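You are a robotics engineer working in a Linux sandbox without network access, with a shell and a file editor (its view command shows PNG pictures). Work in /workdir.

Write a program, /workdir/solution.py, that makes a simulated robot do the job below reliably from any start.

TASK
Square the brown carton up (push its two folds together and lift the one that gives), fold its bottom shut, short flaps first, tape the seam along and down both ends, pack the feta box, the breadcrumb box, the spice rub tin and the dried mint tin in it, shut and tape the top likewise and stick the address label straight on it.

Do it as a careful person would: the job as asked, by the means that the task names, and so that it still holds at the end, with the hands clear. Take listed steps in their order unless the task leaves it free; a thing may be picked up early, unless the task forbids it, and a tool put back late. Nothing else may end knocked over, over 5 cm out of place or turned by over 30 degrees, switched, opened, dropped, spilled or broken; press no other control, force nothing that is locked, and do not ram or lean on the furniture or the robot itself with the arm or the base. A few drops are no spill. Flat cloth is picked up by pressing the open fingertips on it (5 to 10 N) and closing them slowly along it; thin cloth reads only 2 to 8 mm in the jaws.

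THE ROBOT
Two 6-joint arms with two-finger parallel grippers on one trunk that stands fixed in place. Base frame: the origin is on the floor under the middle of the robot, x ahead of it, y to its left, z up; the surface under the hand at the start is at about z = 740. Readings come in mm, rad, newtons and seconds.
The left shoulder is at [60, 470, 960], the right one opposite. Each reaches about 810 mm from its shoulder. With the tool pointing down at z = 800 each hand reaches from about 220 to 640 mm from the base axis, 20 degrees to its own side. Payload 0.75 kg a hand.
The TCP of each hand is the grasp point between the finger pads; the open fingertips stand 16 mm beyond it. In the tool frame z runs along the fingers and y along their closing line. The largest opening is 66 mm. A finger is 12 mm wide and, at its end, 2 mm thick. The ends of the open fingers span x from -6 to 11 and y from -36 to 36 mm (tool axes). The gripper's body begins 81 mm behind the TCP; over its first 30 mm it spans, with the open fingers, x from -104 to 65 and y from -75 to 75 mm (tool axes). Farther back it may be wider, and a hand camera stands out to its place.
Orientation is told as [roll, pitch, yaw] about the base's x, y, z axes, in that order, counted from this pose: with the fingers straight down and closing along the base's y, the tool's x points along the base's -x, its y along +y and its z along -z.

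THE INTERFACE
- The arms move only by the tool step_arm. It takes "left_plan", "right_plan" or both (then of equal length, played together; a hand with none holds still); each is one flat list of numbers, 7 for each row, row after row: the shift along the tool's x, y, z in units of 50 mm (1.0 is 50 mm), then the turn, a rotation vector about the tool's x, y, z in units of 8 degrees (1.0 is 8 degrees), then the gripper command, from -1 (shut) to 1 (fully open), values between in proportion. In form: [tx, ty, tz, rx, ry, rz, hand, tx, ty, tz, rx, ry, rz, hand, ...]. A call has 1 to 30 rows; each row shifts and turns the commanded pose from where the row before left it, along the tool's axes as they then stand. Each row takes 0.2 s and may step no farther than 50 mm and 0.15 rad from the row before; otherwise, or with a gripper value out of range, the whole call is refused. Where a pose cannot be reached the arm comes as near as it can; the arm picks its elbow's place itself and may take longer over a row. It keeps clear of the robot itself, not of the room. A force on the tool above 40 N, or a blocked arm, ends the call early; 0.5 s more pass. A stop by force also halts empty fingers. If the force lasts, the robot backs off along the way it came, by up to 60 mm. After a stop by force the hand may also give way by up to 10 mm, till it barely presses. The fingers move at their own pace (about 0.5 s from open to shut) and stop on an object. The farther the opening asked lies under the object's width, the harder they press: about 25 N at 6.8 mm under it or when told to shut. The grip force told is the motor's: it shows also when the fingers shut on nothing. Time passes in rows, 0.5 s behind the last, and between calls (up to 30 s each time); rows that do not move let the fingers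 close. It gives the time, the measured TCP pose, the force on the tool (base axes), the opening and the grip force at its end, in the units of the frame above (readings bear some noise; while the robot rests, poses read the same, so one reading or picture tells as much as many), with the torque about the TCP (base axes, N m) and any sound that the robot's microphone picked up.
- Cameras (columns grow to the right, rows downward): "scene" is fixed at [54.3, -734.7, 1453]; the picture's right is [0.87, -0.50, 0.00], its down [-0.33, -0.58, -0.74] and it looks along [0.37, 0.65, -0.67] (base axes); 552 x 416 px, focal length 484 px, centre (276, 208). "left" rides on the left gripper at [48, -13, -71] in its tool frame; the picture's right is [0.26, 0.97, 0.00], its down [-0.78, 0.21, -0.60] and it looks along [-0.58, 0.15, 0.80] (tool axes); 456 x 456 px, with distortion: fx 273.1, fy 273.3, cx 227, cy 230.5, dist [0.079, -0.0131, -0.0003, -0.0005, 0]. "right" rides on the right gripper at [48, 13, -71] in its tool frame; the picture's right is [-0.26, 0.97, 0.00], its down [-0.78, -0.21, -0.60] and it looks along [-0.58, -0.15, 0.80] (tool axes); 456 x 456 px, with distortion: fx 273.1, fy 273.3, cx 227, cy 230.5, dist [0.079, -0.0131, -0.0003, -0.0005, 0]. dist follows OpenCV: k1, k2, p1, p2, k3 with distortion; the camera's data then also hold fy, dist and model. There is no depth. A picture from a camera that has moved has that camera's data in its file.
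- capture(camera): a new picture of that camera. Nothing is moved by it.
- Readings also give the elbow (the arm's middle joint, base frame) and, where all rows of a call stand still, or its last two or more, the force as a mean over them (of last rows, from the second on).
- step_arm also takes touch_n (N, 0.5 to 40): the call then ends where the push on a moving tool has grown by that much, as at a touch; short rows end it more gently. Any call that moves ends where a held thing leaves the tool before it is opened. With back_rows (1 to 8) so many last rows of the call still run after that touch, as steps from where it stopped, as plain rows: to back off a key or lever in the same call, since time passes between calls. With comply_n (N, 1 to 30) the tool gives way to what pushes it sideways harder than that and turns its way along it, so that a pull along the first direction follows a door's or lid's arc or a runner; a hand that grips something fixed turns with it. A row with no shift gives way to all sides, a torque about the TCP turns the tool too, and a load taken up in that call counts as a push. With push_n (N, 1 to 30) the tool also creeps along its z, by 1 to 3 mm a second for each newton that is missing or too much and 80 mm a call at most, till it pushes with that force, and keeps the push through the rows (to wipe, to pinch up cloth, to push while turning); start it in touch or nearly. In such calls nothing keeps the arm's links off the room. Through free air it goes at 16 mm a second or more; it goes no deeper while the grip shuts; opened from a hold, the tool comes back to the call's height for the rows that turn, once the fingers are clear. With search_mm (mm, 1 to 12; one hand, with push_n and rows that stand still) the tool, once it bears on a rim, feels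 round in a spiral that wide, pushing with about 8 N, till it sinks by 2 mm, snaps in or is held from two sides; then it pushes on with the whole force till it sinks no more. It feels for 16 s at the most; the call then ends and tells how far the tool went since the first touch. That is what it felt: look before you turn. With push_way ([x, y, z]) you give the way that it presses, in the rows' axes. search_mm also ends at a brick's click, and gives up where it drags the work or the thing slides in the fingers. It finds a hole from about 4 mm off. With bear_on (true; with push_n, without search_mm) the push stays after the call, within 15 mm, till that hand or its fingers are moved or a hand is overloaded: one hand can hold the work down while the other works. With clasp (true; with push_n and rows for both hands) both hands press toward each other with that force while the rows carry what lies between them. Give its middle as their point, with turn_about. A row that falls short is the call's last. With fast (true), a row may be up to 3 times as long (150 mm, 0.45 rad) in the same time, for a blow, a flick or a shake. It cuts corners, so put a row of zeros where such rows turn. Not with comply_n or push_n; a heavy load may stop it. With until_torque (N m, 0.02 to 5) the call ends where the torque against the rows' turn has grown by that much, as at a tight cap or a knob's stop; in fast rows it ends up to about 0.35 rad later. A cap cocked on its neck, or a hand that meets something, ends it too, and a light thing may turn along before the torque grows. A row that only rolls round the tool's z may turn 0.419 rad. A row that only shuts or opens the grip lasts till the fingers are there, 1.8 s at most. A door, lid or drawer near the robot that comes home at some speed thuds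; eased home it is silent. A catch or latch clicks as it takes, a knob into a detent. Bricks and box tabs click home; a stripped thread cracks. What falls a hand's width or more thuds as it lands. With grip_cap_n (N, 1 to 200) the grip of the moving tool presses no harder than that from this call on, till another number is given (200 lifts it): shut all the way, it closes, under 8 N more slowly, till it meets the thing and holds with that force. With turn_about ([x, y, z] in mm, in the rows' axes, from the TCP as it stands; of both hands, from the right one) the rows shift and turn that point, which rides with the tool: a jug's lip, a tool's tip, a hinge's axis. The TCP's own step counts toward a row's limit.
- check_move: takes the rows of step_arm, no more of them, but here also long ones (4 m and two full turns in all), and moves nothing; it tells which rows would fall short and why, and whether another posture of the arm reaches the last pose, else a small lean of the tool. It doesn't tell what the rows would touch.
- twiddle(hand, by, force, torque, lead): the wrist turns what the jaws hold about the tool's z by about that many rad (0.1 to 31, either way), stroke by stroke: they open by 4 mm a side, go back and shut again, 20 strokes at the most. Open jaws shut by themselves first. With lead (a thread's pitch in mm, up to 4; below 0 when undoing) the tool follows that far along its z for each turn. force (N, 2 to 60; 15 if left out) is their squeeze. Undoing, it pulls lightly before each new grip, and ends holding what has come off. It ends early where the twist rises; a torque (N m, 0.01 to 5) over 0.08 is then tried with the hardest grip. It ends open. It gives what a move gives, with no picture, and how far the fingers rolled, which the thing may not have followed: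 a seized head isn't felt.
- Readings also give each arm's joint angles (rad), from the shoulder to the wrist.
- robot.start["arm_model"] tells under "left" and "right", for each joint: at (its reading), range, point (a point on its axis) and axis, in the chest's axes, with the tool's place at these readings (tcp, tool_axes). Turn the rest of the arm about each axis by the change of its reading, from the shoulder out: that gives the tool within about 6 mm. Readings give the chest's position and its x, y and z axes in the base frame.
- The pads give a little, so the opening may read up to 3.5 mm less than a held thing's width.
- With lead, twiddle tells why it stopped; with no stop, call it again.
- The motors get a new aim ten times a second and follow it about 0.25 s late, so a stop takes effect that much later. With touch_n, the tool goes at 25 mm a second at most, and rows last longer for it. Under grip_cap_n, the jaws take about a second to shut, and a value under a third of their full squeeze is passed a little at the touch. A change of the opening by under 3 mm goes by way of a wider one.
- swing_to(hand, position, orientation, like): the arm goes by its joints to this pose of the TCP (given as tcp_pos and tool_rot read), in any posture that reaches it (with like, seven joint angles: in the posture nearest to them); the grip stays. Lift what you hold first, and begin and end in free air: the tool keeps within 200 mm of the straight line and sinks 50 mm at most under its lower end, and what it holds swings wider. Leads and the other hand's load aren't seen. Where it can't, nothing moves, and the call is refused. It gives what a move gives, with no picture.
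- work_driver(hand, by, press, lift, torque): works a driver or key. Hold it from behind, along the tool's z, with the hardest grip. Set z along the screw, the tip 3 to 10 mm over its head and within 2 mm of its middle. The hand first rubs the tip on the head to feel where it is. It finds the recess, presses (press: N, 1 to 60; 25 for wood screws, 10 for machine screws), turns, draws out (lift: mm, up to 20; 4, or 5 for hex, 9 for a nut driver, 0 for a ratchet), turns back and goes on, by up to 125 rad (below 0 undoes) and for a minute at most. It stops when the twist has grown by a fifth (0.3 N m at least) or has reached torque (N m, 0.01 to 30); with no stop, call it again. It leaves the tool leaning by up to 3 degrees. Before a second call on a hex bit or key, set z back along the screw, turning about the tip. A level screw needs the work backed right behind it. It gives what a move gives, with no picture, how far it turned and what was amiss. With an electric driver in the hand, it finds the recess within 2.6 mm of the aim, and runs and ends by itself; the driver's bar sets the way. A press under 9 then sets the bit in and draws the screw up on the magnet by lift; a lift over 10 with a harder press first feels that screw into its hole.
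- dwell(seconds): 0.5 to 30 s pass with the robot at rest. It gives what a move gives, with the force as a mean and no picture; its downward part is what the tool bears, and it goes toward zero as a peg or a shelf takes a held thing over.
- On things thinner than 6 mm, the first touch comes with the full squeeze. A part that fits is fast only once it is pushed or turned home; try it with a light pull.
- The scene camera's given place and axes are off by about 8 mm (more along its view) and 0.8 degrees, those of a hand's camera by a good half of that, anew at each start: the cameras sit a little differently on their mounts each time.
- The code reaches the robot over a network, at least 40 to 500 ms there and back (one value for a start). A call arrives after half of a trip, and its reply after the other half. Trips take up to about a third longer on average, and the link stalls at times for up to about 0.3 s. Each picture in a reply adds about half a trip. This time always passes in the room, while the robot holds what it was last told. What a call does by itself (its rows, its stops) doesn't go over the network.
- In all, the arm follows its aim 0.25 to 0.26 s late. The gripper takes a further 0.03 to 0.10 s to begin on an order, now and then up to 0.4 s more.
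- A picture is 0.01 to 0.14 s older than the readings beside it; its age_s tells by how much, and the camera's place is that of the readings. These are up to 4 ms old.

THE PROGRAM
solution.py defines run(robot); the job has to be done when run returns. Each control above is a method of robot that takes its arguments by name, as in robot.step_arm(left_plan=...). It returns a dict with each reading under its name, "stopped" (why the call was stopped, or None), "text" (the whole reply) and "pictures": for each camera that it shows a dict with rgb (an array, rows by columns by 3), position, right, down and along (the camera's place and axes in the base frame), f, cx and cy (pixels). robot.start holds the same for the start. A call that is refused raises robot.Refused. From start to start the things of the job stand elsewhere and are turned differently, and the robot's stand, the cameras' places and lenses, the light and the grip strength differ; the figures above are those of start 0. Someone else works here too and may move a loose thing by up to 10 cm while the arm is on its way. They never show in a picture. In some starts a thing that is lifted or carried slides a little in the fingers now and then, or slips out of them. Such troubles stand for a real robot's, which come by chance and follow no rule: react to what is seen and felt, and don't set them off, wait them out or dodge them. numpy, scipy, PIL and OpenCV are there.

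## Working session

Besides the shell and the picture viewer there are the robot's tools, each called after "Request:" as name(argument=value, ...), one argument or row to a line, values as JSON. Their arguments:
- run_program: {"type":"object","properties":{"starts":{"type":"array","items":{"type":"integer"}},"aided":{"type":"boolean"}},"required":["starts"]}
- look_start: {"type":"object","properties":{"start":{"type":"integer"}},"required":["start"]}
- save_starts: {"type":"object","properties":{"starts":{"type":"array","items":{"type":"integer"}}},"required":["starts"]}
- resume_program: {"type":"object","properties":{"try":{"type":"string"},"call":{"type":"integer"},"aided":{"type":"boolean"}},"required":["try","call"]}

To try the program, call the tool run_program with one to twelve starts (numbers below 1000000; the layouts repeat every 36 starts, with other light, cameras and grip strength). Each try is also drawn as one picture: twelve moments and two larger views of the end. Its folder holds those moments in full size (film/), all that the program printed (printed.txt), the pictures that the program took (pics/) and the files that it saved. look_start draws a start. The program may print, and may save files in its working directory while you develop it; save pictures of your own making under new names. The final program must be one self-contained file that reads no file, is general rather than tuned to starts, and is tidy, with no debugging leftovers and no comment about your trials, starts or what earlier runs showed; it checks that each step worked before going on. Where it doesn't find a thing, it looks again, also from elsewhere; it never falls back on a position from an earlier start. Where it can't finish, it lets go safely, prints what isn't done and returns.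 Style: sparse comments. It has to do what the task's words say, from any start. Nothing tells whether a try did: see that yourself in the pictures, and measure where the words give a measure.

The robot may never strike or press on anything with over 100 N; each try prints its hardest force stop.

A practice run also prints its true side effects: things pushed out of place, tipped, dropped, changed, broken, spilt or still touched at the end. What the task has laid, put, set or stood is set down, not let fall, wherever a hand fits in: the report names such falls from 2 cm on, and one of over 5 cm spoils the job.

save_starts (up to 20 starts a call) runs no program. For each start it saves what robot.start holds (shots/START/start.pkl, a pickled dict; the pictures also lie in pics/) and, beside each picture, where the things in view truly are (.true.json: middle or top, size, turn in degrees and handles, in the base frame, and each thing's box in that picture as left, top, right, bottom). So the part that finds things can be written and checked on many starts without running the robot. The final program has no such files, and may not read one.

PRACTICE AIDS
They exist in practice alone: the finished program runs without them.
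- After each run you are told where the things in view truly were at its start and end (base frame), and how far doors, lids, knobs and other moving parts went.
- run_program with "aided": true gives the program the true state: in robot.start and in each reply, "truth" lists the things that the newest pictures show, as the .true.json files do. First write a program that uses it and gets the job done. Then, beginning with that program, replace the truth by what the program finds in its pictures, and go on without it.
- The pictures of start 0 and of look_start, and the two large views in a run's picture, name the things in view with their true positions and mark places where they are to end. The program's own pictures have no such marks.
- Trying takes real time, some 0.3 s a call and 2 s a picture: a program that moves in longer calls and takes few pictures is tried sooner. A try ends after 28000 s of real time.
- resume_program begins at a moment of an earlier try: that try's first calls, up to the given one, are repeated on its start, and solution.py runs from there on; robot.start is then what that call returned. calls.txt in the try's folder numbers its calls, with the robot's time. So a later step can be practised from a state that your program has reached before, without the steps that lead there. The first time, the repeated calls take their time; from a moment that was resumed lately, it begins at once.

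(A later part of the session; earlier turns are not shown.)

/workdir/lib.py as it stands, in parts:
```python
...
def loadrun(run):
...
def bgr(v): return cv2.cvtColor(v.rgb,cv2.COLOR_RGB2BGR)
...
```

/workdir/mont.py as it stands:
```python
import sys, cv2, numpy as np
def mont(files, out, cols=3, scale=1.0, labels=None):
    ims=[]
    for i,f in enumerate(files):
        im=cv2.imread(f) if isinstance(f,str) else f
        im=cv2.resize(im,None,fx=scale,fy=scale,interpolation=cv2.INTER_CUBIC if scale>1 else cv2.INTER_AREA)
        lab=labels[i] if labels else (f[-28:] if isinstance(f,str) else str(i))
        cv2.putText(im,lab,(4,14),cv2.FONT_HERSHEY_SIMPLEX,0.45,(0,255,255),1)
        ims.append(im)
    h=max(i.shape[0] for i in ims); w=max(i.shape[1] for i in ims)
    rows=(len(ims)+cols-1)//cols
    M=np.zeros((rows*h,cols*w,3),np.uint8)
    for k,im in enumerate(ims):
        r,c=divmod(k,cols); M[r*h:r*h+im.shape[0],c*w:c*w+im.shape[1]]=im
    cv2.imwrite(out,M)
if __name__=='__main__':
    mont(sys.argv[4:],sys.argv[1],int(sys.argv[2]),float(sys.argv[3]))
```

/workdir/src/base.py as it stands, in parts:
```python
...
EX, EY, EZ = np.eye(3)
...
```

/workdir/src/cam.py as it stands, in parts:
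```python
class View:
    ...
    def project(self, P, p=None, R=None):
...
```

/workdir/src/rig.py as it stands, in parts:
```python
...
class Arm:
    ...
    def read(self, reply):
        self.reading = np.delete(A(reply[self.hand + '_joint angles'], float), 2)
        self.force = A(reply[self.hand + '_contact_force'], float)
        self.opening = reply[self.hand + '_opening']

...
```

```bash
cd /workdir && cat > hull.py <<'EOF'
exec(open('lib.py').read())
log,V,arms=loadrun('019')
def ortho(v,e1,e2,k=2.2,r1=(-130,130),r2=(-280,30),off=0):
    p,R=v.arms['right'].pose; a,b=np.meshgrid(np.arange(r1[0],r1[1],1/k),np.arange(r2[0],r2[1],1/k))
    P=(a[...,None]*e1+b[...,None]*e2+off)@R.T+p
    im=cv2.remap(bgr(v),v.project(P).astype(np.float32),None,cv2.INTER_CUBIC); im=((im/255.)**.55*255).astype(np.uint8)
    for x in range(-300,300,20):
        for y in range(-300,300,20): cv2.circle(im,(int((x-r1[0])*k),int((y-r2[0])*k)),2 if x%100==0 and y%100==0 else 1,(0,255,0),-1)
    return im
for v in V:
    p,R=v.arms['right'].pose; print(v.n,(R.T@(v.p-p)).round())
mont([ortho(V[0],EY,EZ),ortho(V[3],EX,EZ),ortho(V[6],EY,EZ),ortho(V[12],EY,EZ)],'v/a.png',4,1)
EOF
python3 hull.py
```

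```text
33 [-263.  -81. -123.]
35 [-268.   61. -122.]
37 [-201.  188. -122.]
39 [ -78.  264. -121.]
41 [  65.  268. -121.]
43 [ 190.  199. -122.]
45 [ 264.   77. -120.]
47 [  78. -264. -121.]
50 [ -1. -38. 205.]
52 [-28. -25. 206.]
54 [-38.   2. 206.]
56 [-38.   1. 206.]
58 [ 262.   78. -120.]
```

View /workdir/v/a.png

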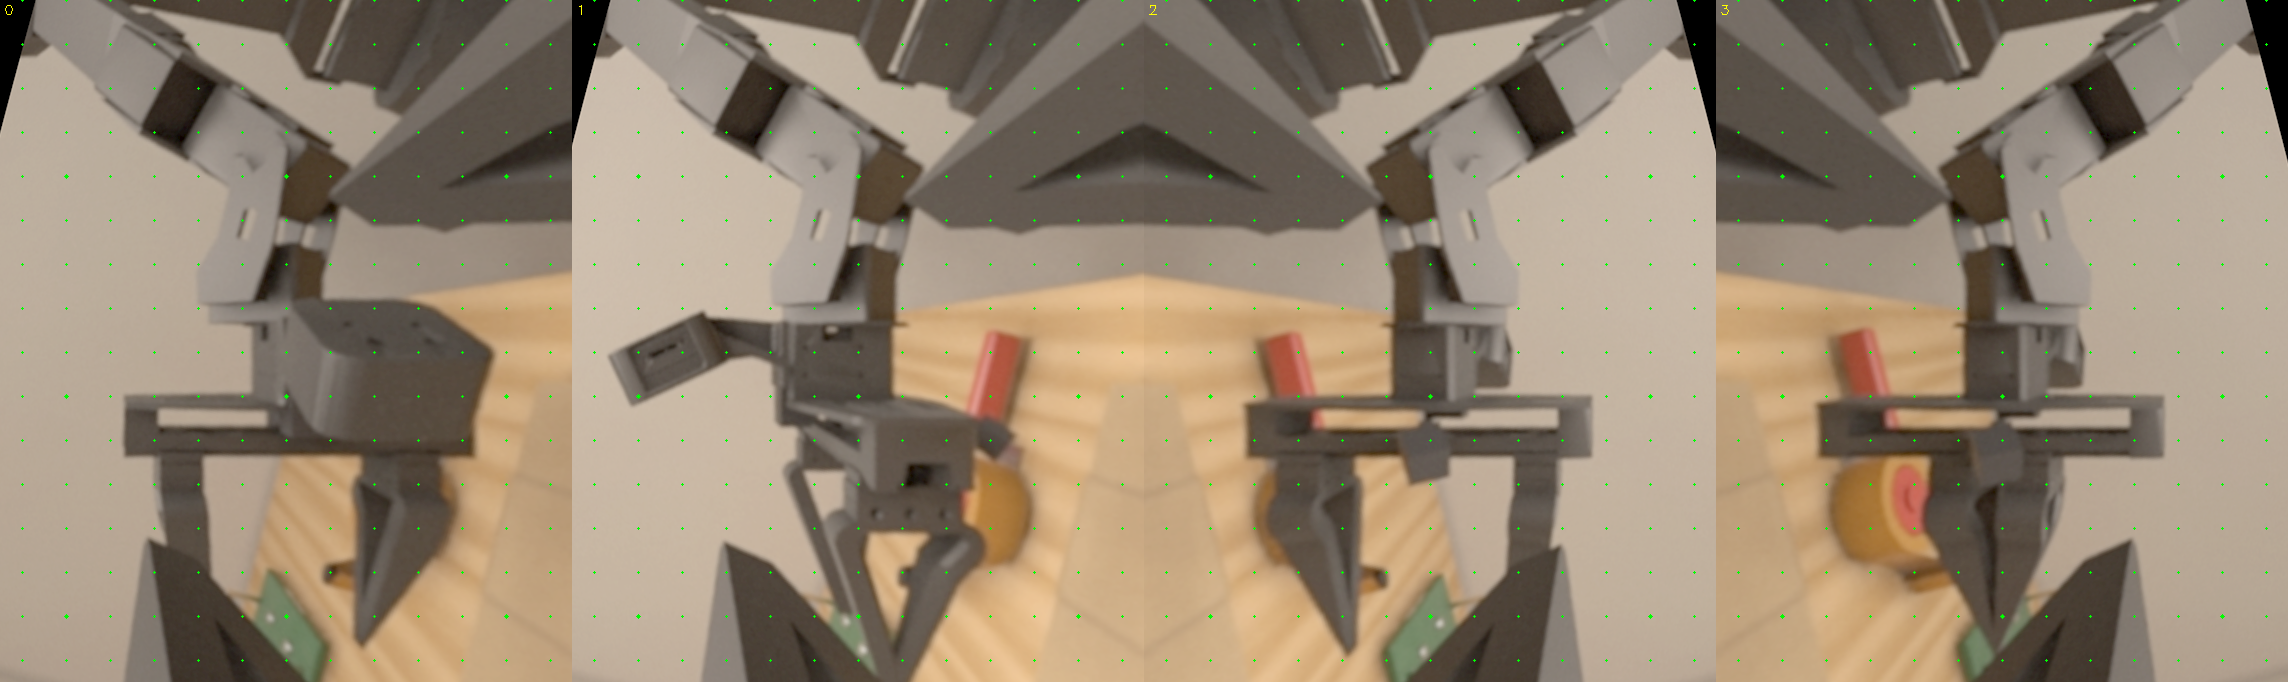

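```bash
cd /workdir && cat > hull.py <<'EOF'
exec(open('lib.py').read())
log,V,arms=loadrun('019')
def carve(views,z,k=1.5):
    a,b=np.meshgrid(np.arange(-125,85,1/k),np.arange(-90,90,1/k)); occ=np.zeros(a.shape)
    for v in views:
        p,R=v.arms['right'].pose; P=np.dstack([a,b,np.full(a.shape,z)])@R.T+p
        r=v.rgb.astype(int); bg=((r[...,0]-r[...,2]>20)&(r[...,0]>95)).astype(np.float32)
        occ+=cv2.remap(bg,v.project(P).astype(np.float32),None,cv2.INTER_LINEAR)
    im=np.dstack([np.clip(255-occ*200,0,255)]*3).astype(np.uint8)
    for x in range(-120,81,20):
        for y in range(-80,81,20): cv2.circle(im,(int((x+125)*k),int((y+90)*k)),2 if x%100==0 and y%100==0 else 1,(0,160,255),-1)
    return im
zs=(10,0,-15,-30,-45,-58,-68,-78,-90,-100,-112,-125)
mont([carve(V[:11],z) for z in zs],'v/a.png',6,1,[str(z) for z in zs])
EOF
python3 hull.py
```

```text
(no output)
```

View /workdir/v/a.png

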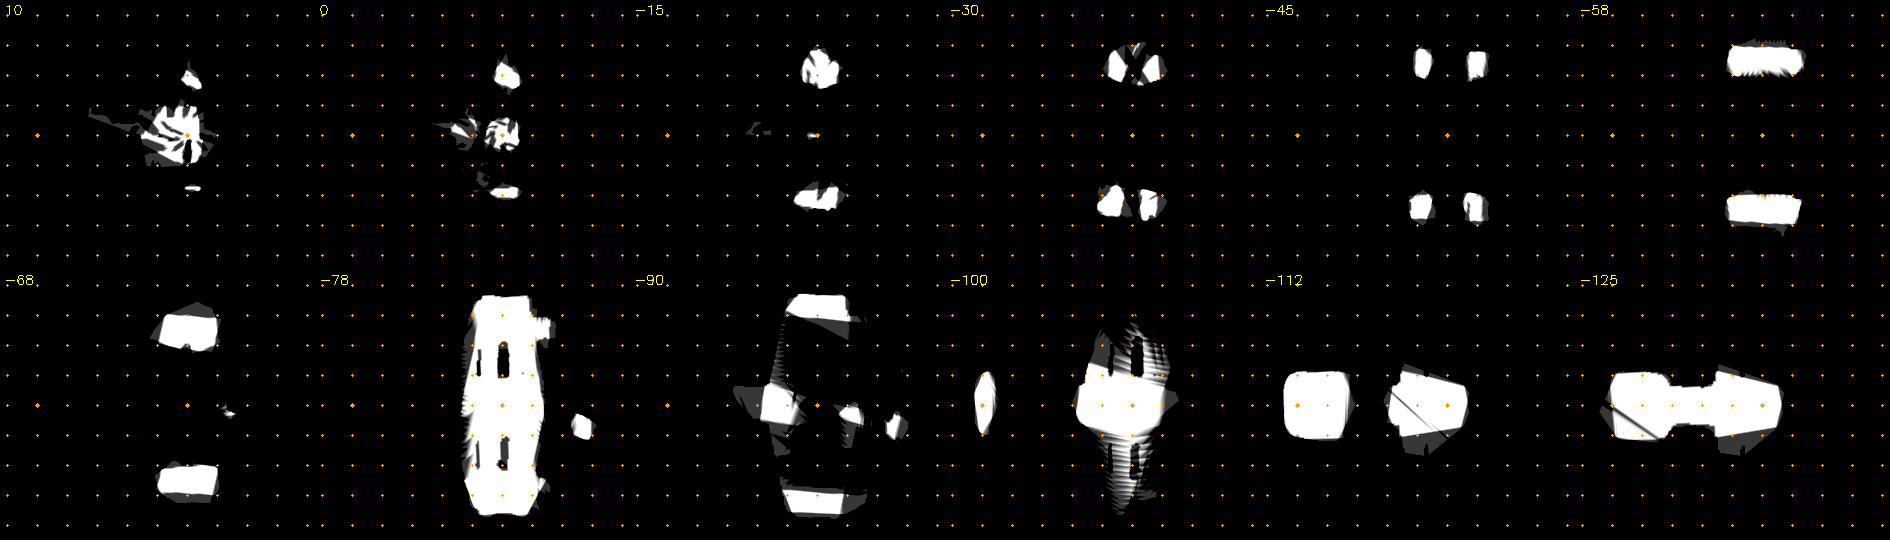

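```bash
cd /workdir; ls; wc -l src/*.py *.py; cat mk.sh
```

```text
__pycache__
ba.py
calib0.py
calib1.py
calib2.py
calib3.py
chk004.py
chkcal.py
dry.py
exp1.py
exp2.py
exp3.py
exp4.py
exp5.py
exp6.py
exp7.py
feas.py
gunm.py
hull.py
lib.py
mk.sh
mont.py
pickviews.py
pics
plans.py
plot.py
runs
servo1.py
servo2.py
shots
solution.py
src
start0
v
   95 src/base.py
  160 src/calib.py
   31 src/cam.py
   46 src/dev.py
  196 src/rig.py
   76 ba.py
   27 calib0.py
   39 calib1.py
   34 calib2.py
   59 calib3.py
   33 chk004.py
   29 chkcal.py
   28 dry.py
   23 exp1.py
   27 exp2.py
   17 exp3.py
   27 exp4.py
   35 exp5.py
   18 exp6.py
   15 exp7.py
   14 feas.py
   16 gunm.py
   14 hull.py
   34 lib.py
   17 mont.py
   49 pickviews.py
   25 plans.py
   18 plot.py
   36 servo1.py
   20 servo2.py
  543 solution.py
 1801 total
#!/bin/bash
cd /workdir; cat $(for f in base cam rig calib see job; do [ -f src/$f.py ] && echo src/$f.py; done) src/dev.py $1 > solution.py; python3 -m py_compile solution.py
```

```bash
cd /workdir; cat src/base.py src/cam.py src/rig.py
```

```text
import math
import numpy as np
import cv2
from scipy.spatial.transform import Rotation as Rot
from scipy.optimize import least_squares

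A = np.array
TABLE = 740.0
DOWN = np.diag([-1.0, 1.0, -1.0])
EX, EY, EZ = np.eye(3)
SIDE = {'left': -1.0, 'right': 1.0}
Q_LO = A([-3.054, -1.815, 0.2, -3.054, -1.832, -3.054])
Q_HI = A([3.054, 1.221, 3.106, 3.054, 2.199, 3.054])
UPPER, BEND, FORE, HAND = math.hypot(300, 60), math.atan2(60, 300), 300.0, 199.8


def unit(v):
    v = np.asarray(v, float)
    return v / (np.linalg.norm(v) + 1e-12)


def rot(axis, deg):
    return cv2.Rodrigues(unit(axis) * math.radians(deg))[0]


def rotvec(R):
    return Rot.from_matrix(R).as_rotvec()


def from_rotvec(v):
    return cv2.Rodrigues(np.asarray(v, float))[0]


def tool_axes(z, y=None, x=None):
    z = unit(z)
    if y is None:
        y = np.cross(z, x)
    y = unit(np.asarray(y, float) - z * np.dot(y, z))
    return np.column_stack([np.cross(y, z), y, z])


def _ry(a):
    c, s = math.cos(a), math.sin(a)
    return A([[c, 0, s], [0, 1, 0], [-s, 0, c]])


def _rz(a):
    c, s = math.cos(a), math.sin(a)
    return A([[c, -s, 0], [s, c, 0], [0, 0, 1]])


def shoulder(hand):
    return A([60.0, -470.0 * SIDE[hand], 960.0])


def chain(hand, q):
    """TCP, tool axes, joint points and joint axes."""
    s, S = SIDE[hand], shoulder(hand)
    R1 = _rz(s * q[0])
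    E = S + R1 @ _ry(q[1] + BEND) @ EZ * UPPER
    R3 = R1 @ _ry(q[1] + q[2])
    W = E + R3[:, 2] * FORE
    R4 = R3 @ _rz(s * q[3])
    R5 = R4 @ _ry(q[4])
    R = R5 @ _rz(s * q[5])
    axes = A([s * EZ, R1[:, 1], R1[:, 1], s * R3[:, 2], R4[:, 1], s * R5[:, 2]])
    return W + R[:, 2] * HAND, R, A([S, S, E, W, W, W]), axes


def postures(hand, p, R):
    """All joint sets for a pose, whatever the limits."""
    s = SIDE[hand]
    w = p - R[:, 2] * HAND - shoulder(hand)
    d = np.linalg.norm(w)
    c = (d * d - UPPER ** 2 - FORE ** 2) / (2 * UPPER * FORE)
    if abs(c) > 1:
        return []
    e = math.acos(c)
    head = math.atan2(w[1], w[0])
    q1 = math.atan2(math.hypot(w[0], w[1]), w[2]) - math.atan2(FORE * math.sin(e), UPPER + FORE * c) - BEND
    M = (_rz(head) @ _ry(q1 + e + BEND)).T @ R
    b = math.acos(max(-1.0, min(1.0, M[2, 2])))
    return [A([s * head, q1, e + BEND, s * math.atan2(k * M[1, 2], k * M[0, 2]), k * b,
               s * math.atan2(k * M[2, 1], -k * M[2, 0])]) for k in (1, -1)]


def slack(q):
    return float(min((q - Q_LO).min(), (Q_HI - q).min()))


def ik(hand, p, R, near=None):
    qs = [q for q in postures(hand, p, R) if slack(q) > 0]
    if not qs:
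        return None
    return qs[0] if near is None else min(qs, key=lambda q: np.abs(q - near).sum())
class View:
    """A picture with its camera; R holds the picture's right, down and along as columns."""

    def __init__(self, pic):
        self.rgb = np.ascontiguousarray(pic['rgb'])
        self.p = A(pic['position'], float)
        u, _, vt = np.linalg.svd(np.column_stack([pic['right'], pic['down'], pic['along']]))
        self.R = u @ vt
        self.f = A([pic['f'], pic.get('fy', pic['f'])], float)
        self.c = A([pic['cx'], pic['cy']], float)
        self.dist = A(pic.get('dist', np.zeros(5)), float)
        self.h, self.w = self.rgb.shape[:2]

    def project(self, P, p=None, R=None):
        X = (np.asarray(P, float) - (self.p if p is None else p)) @ (self.R if R is None else R)
        z = np.maximum(X[..., 2], 1.0)
        x, y = X[..., 0] / z, X[..., 1] / z
        k1, k2, p1, p2, _ = self.dist
        r2 = np.minimum(x * x + y * y, 3.0)
        k = 1 + k1 * r2 + k2 * r2 * r2
        return np.stack([x * k + 2 * p1 * x * y + p2 * (r2 + 2 * x * x),
                         y * k + p1 * (r2 + 2 * y * y) + 2 * p2 * x * y], -1) * self.f + self.c

    def rays(self, uv):
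        n = (np.asarray(uv, float).reshape(-1, 2) - self.c) / self.f
        n = cv2.undistortPoints(n.reshape(-1, 1, 2), np.eye(3), self.dist).reshape(-1, 2)
        return np.column_stack([n, np.ones(len(n))]) @ self.R.T

    def on_level(self, uv, z):
        d = self.rays(uv)
        return self.p + d * ((z - self.p[2]) / np.minimum(d[:, 2], -1e-3))[:, None]
class Failed(Exception):
    pass


# Degrees a joint trails its aim: per N m of weight, for friction, and for friction per N m.
SAG = A([0, 0.193, 0.064, 0.575, 0.047, 0])
DRAG = A([0.15, 0.49, 0.108, 0.066, 0.197, 0.18])
DRAG_LOAD = A([0, 0.082, 0.077, 0.267, 0.2, 0])
ROW_TURN = math.radians(8)


def told_pose(reply, hand):
    return A(reply[hand + '_tcp_pos'], float), Rot.from_euler('xyz', reply[hand + '_tool_rot']).as_matrix() @ DOWN


class Arm:
    """Joint angles here are true ones: the readings plus the calibrated offsets."""

    def __init__(self, hand, reply):
        self.hand = hand
        self.offset, self.mount, self.stand = np.zeros(6), np.zeros(6), np.zeros(3)
        self.way, self.trim = np.zeros(6), np.zeros(6)
        self.grip, self.load = 1.0, None
        self.read(reply)
        self.aim = told_pose(reply, hand)
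        self.goal = self.q

    def read(self, reply):
        self.reading = np.delete(A(reply[self.hand + '_joint angles'], float), 2)
        self.force = A(reply[self.hand + '_contact_force'], float)
        self.opening = reply[self.hand + '_opening']

    @property
    def q(self):
        return self.reading + self.offset

    def place(self, q):
        p, R = chain(self.hand, q)[:2]
        return p + self.stand, R

    @property
    def pose(self):
        return self.place(self.q)

    @property
    def target(self):
        return self.place(self.goal)

    def solve(self, p, R, near=None):
        near = self.goal if near is None else near
        qs = [q for q in postures(self.hand, p - self.stand, R) if slack(q - self.offset) > 0]
        return min(qs, key=lambda q: np.abs(q - near).sum()) if qs else None

    def lead(self, q):
        p, R, P, axes = chain(self.hand, q)
        masses = [((P[1] + P[2]) / 2, 0.8, 2), ((P[2] + P[3]) / 2, 0.9, 3), (P[3] + R[:, 2] * 80, 0.9, 6)]
        if self.load is not None:
            masses.append((p + R @ self.load[1], self.load[0], 6))
        g = np.zeros(6)
        for c, m, n in masses:
            r = c - P[:n]
            g[:n] += 0.00981 * m * (r[:, 1] * axes[:n, 0] - r[:, 0] * axes[:n, 1])
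        return np.radians(SAG * g + self.way * (DRAG + DRAG_LOAD * np.abs(g)))

    def row(self, q, grip):
        step = q - self.goal
        self.way = np.clip(self.way + step / 0.001, -1, 1)
        self.trim *= np.exp(-np.abs(step).max() / 0.5)
        self.goal, self.grip = q, grip
        p, R = chain(self.hand, q - self.offset + self.lead(q) + self.trim)[:2]
        p0, R0 = self.aim
        shift, turn = R0.T @ (p - p0), rotvec(R0.T @ R)
        k = min(1.0, 49.0 / (np.linalg.norm(shift) + 1e-9), 0.147 / (np.linalg.norm(turn) + 1e-9))
        self.aim = p0 + R0 @ shift * k, R0 @ from_rotvec(turn * k)
        return [*(shift * k / 50), *(turn * k / ROW_TURN), grip]

    def line(self, points, speed=25.0, turn=6.0):
        """Rows (joints, grip) through poses (p, R) or (p, R, grip), at mm and degrees a row."""
        (p, R), q, grip, rows = self.target, self.goal, self.grip, []
        for point in points:
            p1, R1 = A(point[0], float), point[1]
            grip = point[2] if len(point) > 2 else grip
            v = rotvec(R.T @ R1)
            n = max(1, math.ceil(max(np.linalg.norm(p1 - p) / speed, math.degrees(np.linalg.norm(v)) / turn) - 1e-3))
            for t in np.arange(1, n + 1) / n:
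                nxt = self.solve(p + (p1 - p) * t, R @ from_rotvec(v * t), q)
                if nxt is None or np.abs(nxt - q).max() > 0.7:
                    raise Failed(f'the {self.hand} arm cannot reach {np.round(p + (p1 - p) * t)}')
                q = nxt
                rows.append((q, grip))
            p, R = p1, R1
        return rows

    def swing(self, stations, speed=36.0, grip=None):
        """Rows that go by the joints through the given postures."""
        q, rows = self.goal, []
        for q1 in stations:
            poses = [chain(self.hand, q + (q1 - q) * t)[:2] for t in np.linspace(0, 1, 7)]
            need = max(max(np.linalg.norm(a[0] - b[0]) / speed, np.linalg.norm(rotvec(a[1].T @ b[1])) / (speed / 290))
                       for a, b in zip(poses, poses[1:]))
            n = max(1, math.ceil(max(6 * need, np.abs(q1 - q).max() / 0.16)))
            rows += [(q + (q1 - q) * t, self.grip if grip is None else grip) for t in np.arange(1, n + 1) / n]
            q = q1
        return rows

    def camera(self, shot):
        """True place and axes of the hand camera for a shot (joint readings, told place, told axes)."""
        reading, place, axes = shot
        p0, R0 = chain(self.hand, reading)[:2]
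        p, R = self.place(reading + self.offset)
        return p + R @ (R0.T @ (place - p0) + self.mount[:3]), R @ from_rotvec(self.mount[3:]) @ R0.T @ axes


class Rig:
    def __init__(self, robot):
        self.robot = robot
        self.left, self.right = Arm('left', robot.start), Arm('right', robot.start)
        self.arms = {'left': self.left, 'right': self.right}
        self.reply = robot.start

    def call(self, name, **args):
        reply = getattr(self.robot, name)(**args)
        if 'left_tcp_pos' in reply:
            self.reply = reply
            for arm in self.arms.values():
                arm.read(reply)
        return reply

    def play(self, plans, rest=0, **options):
        """Runs {arm: rows} together; returns why it stopped, or None."""
        n = max(len(rows) for rows in plans.values()) + rest
        for start in range(0, n, 30):
            args = {}
            for arm, rows in plans.items():
                part = [rows[min(i, len(rows) - 1)] for i in range(start, min(start + 30, n))]
                args[arm.hand + '_plan'] = [float(x) for q, grip in part for x in arm.row(q, grip)]
            stopped = self.call('step_arm', **args, **options)['stopped']
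            if stopped:
                for arm in plans:
                    arm.aim, arm.goal = told_pose(self.reply, arm.hand), arm.q
                return stopped
        return None

    def swing_to(self, arm, q):
        """A move through free air that also fixes where the robot's aim lies."""
        arm.way, arm.trim, arm.goal = np.sign(q - arm.goal), np.zeros(6), q
        told = q - arm.offset + arm.lead(q)
        arm.aim = p, R = chain(arm.hand, told)[:2]
        self.call('swing_to', hand=arm.hand, position=p.tolist(), like=np.insert(told, 2, 0).tolist(),
                  orientation=Rot.from_matrix(R @ DOWN).as_euler('xyz').tolist())

    def go(self, arm, *points, speed=25.0, turn=6.0, rest=0, **options):
        return self.play({arm: arm.line(points, speed, turn)}, rest, **options)

    def settle(self, *arms, tolerance=1.2):
        """Trims the aim until the free hands stand where they should."""
        for _ in range(3):
            off = [a for a in arms if np.linalg.norm(a.pose[0] - a.target[0]) > tolerance]
            if not off:
                return
            for arm in off:
                miss = arm.goal - arm.q
                back = (miss * arm.way < 0) & (np.abs(miss) > 0.0015)
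                arm.trim += np.where(back, 0.3, 1.0) * miss
                arm.way = np.where(back, np.sign(miss), arm.way)
            self.play({arm: [(arm.goal, arm.grip)] for arm in off})

    def fingers(self, arm, opening, rest=1, **options):
        return self.play({arm: [(arm.goal, grip_for(opening))]}, rest, **options)

    def look(self, arm):
        view = View(self.call('capture', camera=arm.hand)['pictures'][arm.hand])
        view.arm, view.shot = arm, (arm.reading, view.p, view.R)
        view.p, view.R = arm.camera(view.shot)
        return view


def grip_for(opening):
    return float(np.clip(opening / 33.0 - 1, -1, 1))


def camera_frame(hand):
    s = SIDE[hand]
    right = unit([-0.26 * s, 0.97, 0])
    along = A([-0.58, -0.15 * s, 0.80])
    along = unit(along - right * (along @ right))
    return A([48.0, 13.0 * s, -71.0]), np.column_stack([right, np.cross(along, right), along])


def gaze(hand, eye, target, ahead):
    """Tool pose with the camera at eye, looking at target, the picture's bottom toward ahead."""
    place, axes = camera_frame(hand)
    along = unit(A(target, float) - A(eye, float))
    right = unit(np.cross(A(ahead, float), along))
    R = np.column_stack([right, np.cross(along, right), along]) @ axes.T
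    return A(eye, float) - R @ place, R
```

```bash
cd /workdir; cat src/calib.py src/dev.py
```

```text
ERROR_SPREAD = np.r_[np.radians([1.2, 0.4, 0.5, 2.5, 1.5, 3.0]), [4.0] * 3, np.radians([0.45] * 3), [1.0, 1.0, 2.0]]


def finger_mask(view):
    """255 where the open fingers leave the picture free."""
    dark = (cv2.blur(view.rgb, (3, 3)).max(2) < 75).astype(np.uint8)
    dark[:150] = 0
    dark = cv2.morphologyEx(dark, cv2.MORPH_OPEN, np.ones((9, 9)))
    _, parts = cv2.connectedComponents(dark)
    border = np.unique(np.r_[parts[:, 0], parts[:, -1], parts[-1]])
    return np.where(np.isin(parts, border[border > 0]), 0, 255).astype(np.uint8)


TOPS = {'blue': 784.0, 'yellow': 788.0, 'red': 786.0, 'green': 790.0, 'white': 815.0}


def colours(view):
    hue, sat, val = cv2.split(cv2.cvtColor(cv2.blur(view.rgb, (2, 2)), cv2.COLOR_RGB2HSV).astype(int))
    lit = val > 50
    return {'white': (sat < 45) & (val > 170),
            'blue': lit & (hue > 98) & (hue < 125) & (sat > 80),
            'yellow': lit & (hue >= 20) & (hue < 32) & (sat > 150),
            'red': lit & ((hue < 6) | (hue > 172)) & (sat > 110),
            'green': lit & (hue > 45) & (hue < 85) & (sat > 70)}


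def level_features(view):
    """SIFT features of the picture as laid onto the level of the goods."""
    scale, level, corner = 0.9, 775.0, A([220.0, -700.0])
    grid = np.stack(np.meshgrid(np.arange(620), np.arange(1330)), -1) * scale + corner
    P = np.dstack([grid, np.full(grid.shape[:2], level)])
    uv = view.project(P).astype(np.float32)
    flat = cv2.remap(cv2.cvtColor(view.rgb, cv2.COLOR_RGB2GRAY), uv, None, cv2.INTER_CUBIC)
    free = cv2.remap(finger_mask(view), uv, None, cv2.INTER_NEAREST)
    free[((P - view.p) @ view.R[:, 2] < 50) | (np.linalg.norm(P - view.p, axis=2) > 620)] = 0
    keys, codes = cv2.SIFT_create(1500, contrastThreshold=0.015).detectAndCompute(flat, cv2.erode(free, np.ones((17, 17))))
    if len(keys) < 10:
        return None
    xy = A([k.pt for k in keys]) * scale + corner
    rays = (np.column_stack([xy, np.full(len(xy), level)]) - view.p) @ view.R
    at = np.clip(view.project(np.column_stack([xy, np.full(len(xy), level)])).astype(int), 0, view.w - 1)
    height = np.full(len(xy), np.nan)
    for name, mask in colours(view).items():
        if name in TOPS:
            height[cv2.blur(mask.astype(np.float32), (15, 15))[at[:, 1], at[:, 0]] > 0.35] = TOPS[name]
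    return dict(xy=xy, height=height, seen=rays[:, :2] / rays[:, 2:], codes=codes, angle=A([k.angle for k in keys]))


def feature_tracks(features):
    parent = {}

    def root(a):
        while parent.setdefault(a, a) != a:
            a = parent[a]
        return a

    matcher = cv2.BFMatcher()
    for i, a in enumerate(features):
        for j, b in enumerate(features[:i]):
            if a is None or b is None:
                continue
            pairs = A([(m.queryIdx, m.trainIdx) for m, n in matcher.knnMatch(a['codes'], b['codes'], 2)
                       if m.distance < 0.75 * n.distance], int).reshape(-1, 2)
            near = np.linalg.norm(a['xy'][pairs[:, 0]] - b['xy'][pairs[:, 1]], axis=1) < 120
            upright = np.abs((a['angle'][pairs[:, 0]] - b['angle'][pairs[:, 1]] + 180) % 360 - 180) < 25
            pairs = pairs[near & upright]
            if len(pairs) < 12:
                continue
            _, good = cv2.findEssentialMat(a['seen'][pairs[:, 0]], b['seen'][pairs[:, 1]], np.eye(3), cv2.RANSAC, 0.99, 0.004)
            if good is not None and good.sum() >= 10:
                for m, n in pairs[good.ravel() > 0]:
                    parent[root((i, m))] = root((j, n))
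    groups = {}
    for key in list(parent):
        groups.setdefault(root(key), []).append(key)
    return [g for g in groups.values() if len({i for i, _ in g}) == len(g) > 1]


def camera_jacobian(view):
    """How the camera's place and turn change with the arm's 15 errors."""
    _, R, P, axes = chain(view.arm.hand, view.shot[0] + view.arm.offset)
    J = np.zeros((6, 15))
    J[:3, :6], J[3:, :6] = np.cross(axes, view.p - view.arm.stand - P).T, axes.T
    J[:3, 6:9] = J[3:, 9:12] = R
    J[:3, 12:] = np.eye(3)
    return J


def adjust(arms, views, features):
    """Fits joint offsets and camera mounts to the features; returns the errors' covariance."""
    tracks = feature_tracks(features)
    if len(tracks) < 30:
        return np.diag(np.tile(ERROR_SPREAD, 2) ** 2)
    cam = A([i for g in tracks for i, _ in g])
    point = A([k for k, g in enumerate(tracks) for _ in g])
    seen = A([features[i]['seen'][m] for g in tracks for i, m in g])
    X = A([[*np.mean([features[i]['xy'][m] for i, m in g], 0), 770.0] for g in tracks])
    height = A([np.median([features[i]['height'][m] for i, m in g]) for g in tracks])
    prior = np.tile(ERROR_SPREAD, 2) ** -2.0
    for scale in (30, 20, 10, 6, 4, 3, 2, 1.5, 1, 1, 0.7, 0.7, 0.6, 0.6):
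        JV = np.zeros((len(views), 6, 30))
        for k, view in enumerate(views):
            first = 15 * arms.index(view.arm)
            JV[k, :, first:first + 15] = camera_jacobian(view)
        R, w = A([v.R for v in views])[cam], X[point] - A([v.p for v in views])[cam]
        Y = np.einsum('nij,ni->nj', R, w)
        Y[:, 2] = np.maximum(Y[:, 2], 30)
        miss = (Y[:, :2] / Y[:, 2:] - seen) * 273
        JX = np.zeros((len(cam), 2, 3))
        JX[:, 0, 0] = JX[:, 1, 1] = 1 / Y[:, 2]
        JX[:, :, 2] = -Y[:, :2] / Y[:, 2:] ** 2
        weight = 2 / np.sqrt(1 + (miss ** 2).sum(1) / scale ** 2)
        JX = 273 * weight[:, None, None] * JX @ R.transpose(0, 2, 1)
        JE = np.concatenate([-JX, np.cross(JX, w[:, None])], 2) @ JV[cam]
        miss *= weight[:, None]
        V, W, g = np.tile(np.eye(3) * 1e-4, (len(X), 1, 1)), np.zeros((len(X), 30, 3)), np.zeros((len(X), 3))
        np.add.at(V, point, JX.transpose(0, 2, 1) @ JX)
        np.add.at(W, point, JE.transpose(0, 2, 1) @ JX)
        np.add.at(g, point, np.einsum('nij,ni->nj', JX, miss))
        if scale < 3:
            above = np.nan_to_num(X[:, 2] - height, nan=1e3)
            firm = 1.5 / (1 + (above / (3 * scale)) ** 2) ** 2
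            V[:, 2, 2] += firm
            g[:, 2] += firm * above
        Vi = np.linalg.inv(V)
        errors = np.concatenate([np.r_[a.offset, a.mount, a.stand] for a in arms])
        H = np.einsum('nia,nib->ab', JE, JE) - np.einsum('nak,nbk->ab', W @ Vi, W) + np.diag(prior)
        step = -np.linalg.solve(H, np.einsum('nia,ni->a', JE, miss) - np.einsum('nak,nk->a', W @ Vi, g) + prior * errors)
        X -= np.einsum('nij,nj->ni', Vi, g + np.einsum('nak,a->nk', W, step))
        for arm, e in zip(arms, (errors + step).reshape(2, 15)):
            arm.goal = arm.goal + e[:6] - arm.offset
            arm.offset, arm.mount, arm.stand = e[:6], e[6:12], e[12:]
        for view in views:
            view.p, view.R = view.arm.camera(view.shot)
    return np.linalg.inv(H)


SURVEY = {'left': [[36, 42, 50, 27, 95, 50], [19, 11, 94, 38, 62, 94], [43, 15, 95, 27, 37, 122],
                   [30, -31, 143, 61, 26, 66], [13, 35, 68, 44, 108, -9], [75, 0, 112, -40, 88, -19]],
          'right': [[27, 37, 57, 52, 84, 67], [39, 17, 79, 23, 47, 136], [62, 50, 33, 2, 63, 136],
                    [58, 23, 90, 44, 25, 50], [58, 38, 48, -25, 73, -81], [72, 45, 46, -34, 111, -21]]}
PARKED = np.radians([15, -8, 92, 0, 96, 15])


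def calibrate(rig):
    """The hands look at the table from many postures; that tells where they truly are."""
    views = []
    rig.swing_to(rig.right, PARKED)
    rig.swing_to(rig.left, np.radians(SURVEY['left'][0]))
    for arm in (rig.left, rig.right):
        for k, posture in enumerate(SURVEY[arm.hand]):
            plans = {arm: arm.swing([np.radians(posture)], speed=42)}
            if k == 0 and arm is rig.right:
                plans[rig.left] = rig.left.swing([PARKED], speed=42)
                plans[arm] = [(arm.goal, arm.grip)] * 4 + plans[arm]
            rig.play(plans, rest=1)
            views.append(rig.look(arm))
    spread = adjust([rig.left, rig.right], views, [level_features(v) for v in views])
    rig.spread = spread
    return views
import pickle, time, os, sys, traceback
np.set_printoptions(suppress=True, linewidth=170, precision=2)
class DevRig(Rig):
    def __init__(s, robot, resume=None):
        Rig.__init__(s, robot); s.n = 0; s.log = []; s.views = []; s.mem = {}; s.truth = {}
        s.note(robot.start)
        if resume:
            st = pickle.load(open(resume, 'rb')); s.n = st['n']; s.mem = st['mem']
            for h in SIDE: s.arms[h].__dict__.update(st[h])
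    def note(s, o):
        for t in o.get('truth') or []: s.truth[t['name']] = t
    def call(s, name, **kw):
        s.n += 1
        o = Rig.call(s, name, **kw); s.note(o)
        s.log.append((s.n, name, kw, {k: v for k, v in o.items() if k != 'pictures'}, {h: dict(a.__dict__) for h, a in s.arms.items()}))
        if o.get('stopped'): print(s.n, 'STOP', o['stopped'][:160])
        for k in o:
            if 'sound' in k or 'heard' in k: print(s.n, 'SOUND', o[k])
        return o
    def look(s, arm):
        v = Rig.look(s, arm); s.keep(v, arm.hand); return v
    def keep(s, v, cam):
        s.views.append(dict(n=s.n, cam=cam, view={k: x for k, x in v.__dict__.items() if k != 'arm'}, truth=s.log[-1][3].get('truth'), arms={h: dict(a.__dict__) for h, a in s.arms.items()}))
    def scene(s):
        v = View(s.call('capture', camera='scene')['pictures']['scene']); s.keep(v, 'scene'); return v
    def mark(s, tag):
        pickle.dump(dict(n=s.n, mem=s.mem, **{h: a.__dict__ for h, a in s.arms.items()}), open(f'ck_{tag}.pkl', 'wb')); print('MARK', tag, s.n)
    def show(s, tag='', *arms):
        for a in arms or s.arms.values():
            p, R = a.pose; g, G = a.target
            print(s.n, tag, a.hand[0], p.round(0), 'err', (p-g).round(1), np.degrees(rotvec(R @ G.T)).round(1), 'F', a.force.round(0), 'op', a.opening)
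    def angles(s, tag=''):
        T = {t['name']: t for t in s.log[-1][3].get('truth') or []}
        c = T.get('brown carton')
        print(s.n, tag, (c['centre'], c['yaw'], c['tilt']) if c else '-', ' '.join(''.join(w[:2] if i == 0 else w[0] for i, w in enumerate(n.split()[2:]))+f"={t['now']:.0f}" for n, t in sorted(T.items()) if 'now' in t))
    def save(s):
        pickle.dump(dict(log=s.log, views=s.views), open('log.pkl', 'wb'))
def run(robot):
    rig = DevRig(robot, globals().get('RESUME'))
    try: experiment(rig)
    except Exception: traceback.print_exc(file=sys.stdout, limit=-3)
    finally: rig.save()
TIP=A([-1.5,0,15.5])
def at(tip,R,off=TIP): return A(tip,float)-R@off,R
def lean(a,d,roll=0):
    z=-EZ*math.cos(math.radians(a))+d*math.sin(math.radians(a)); return tool_axes(z,y=np.cross(EZ,d))@rot(EZ,roll)
```

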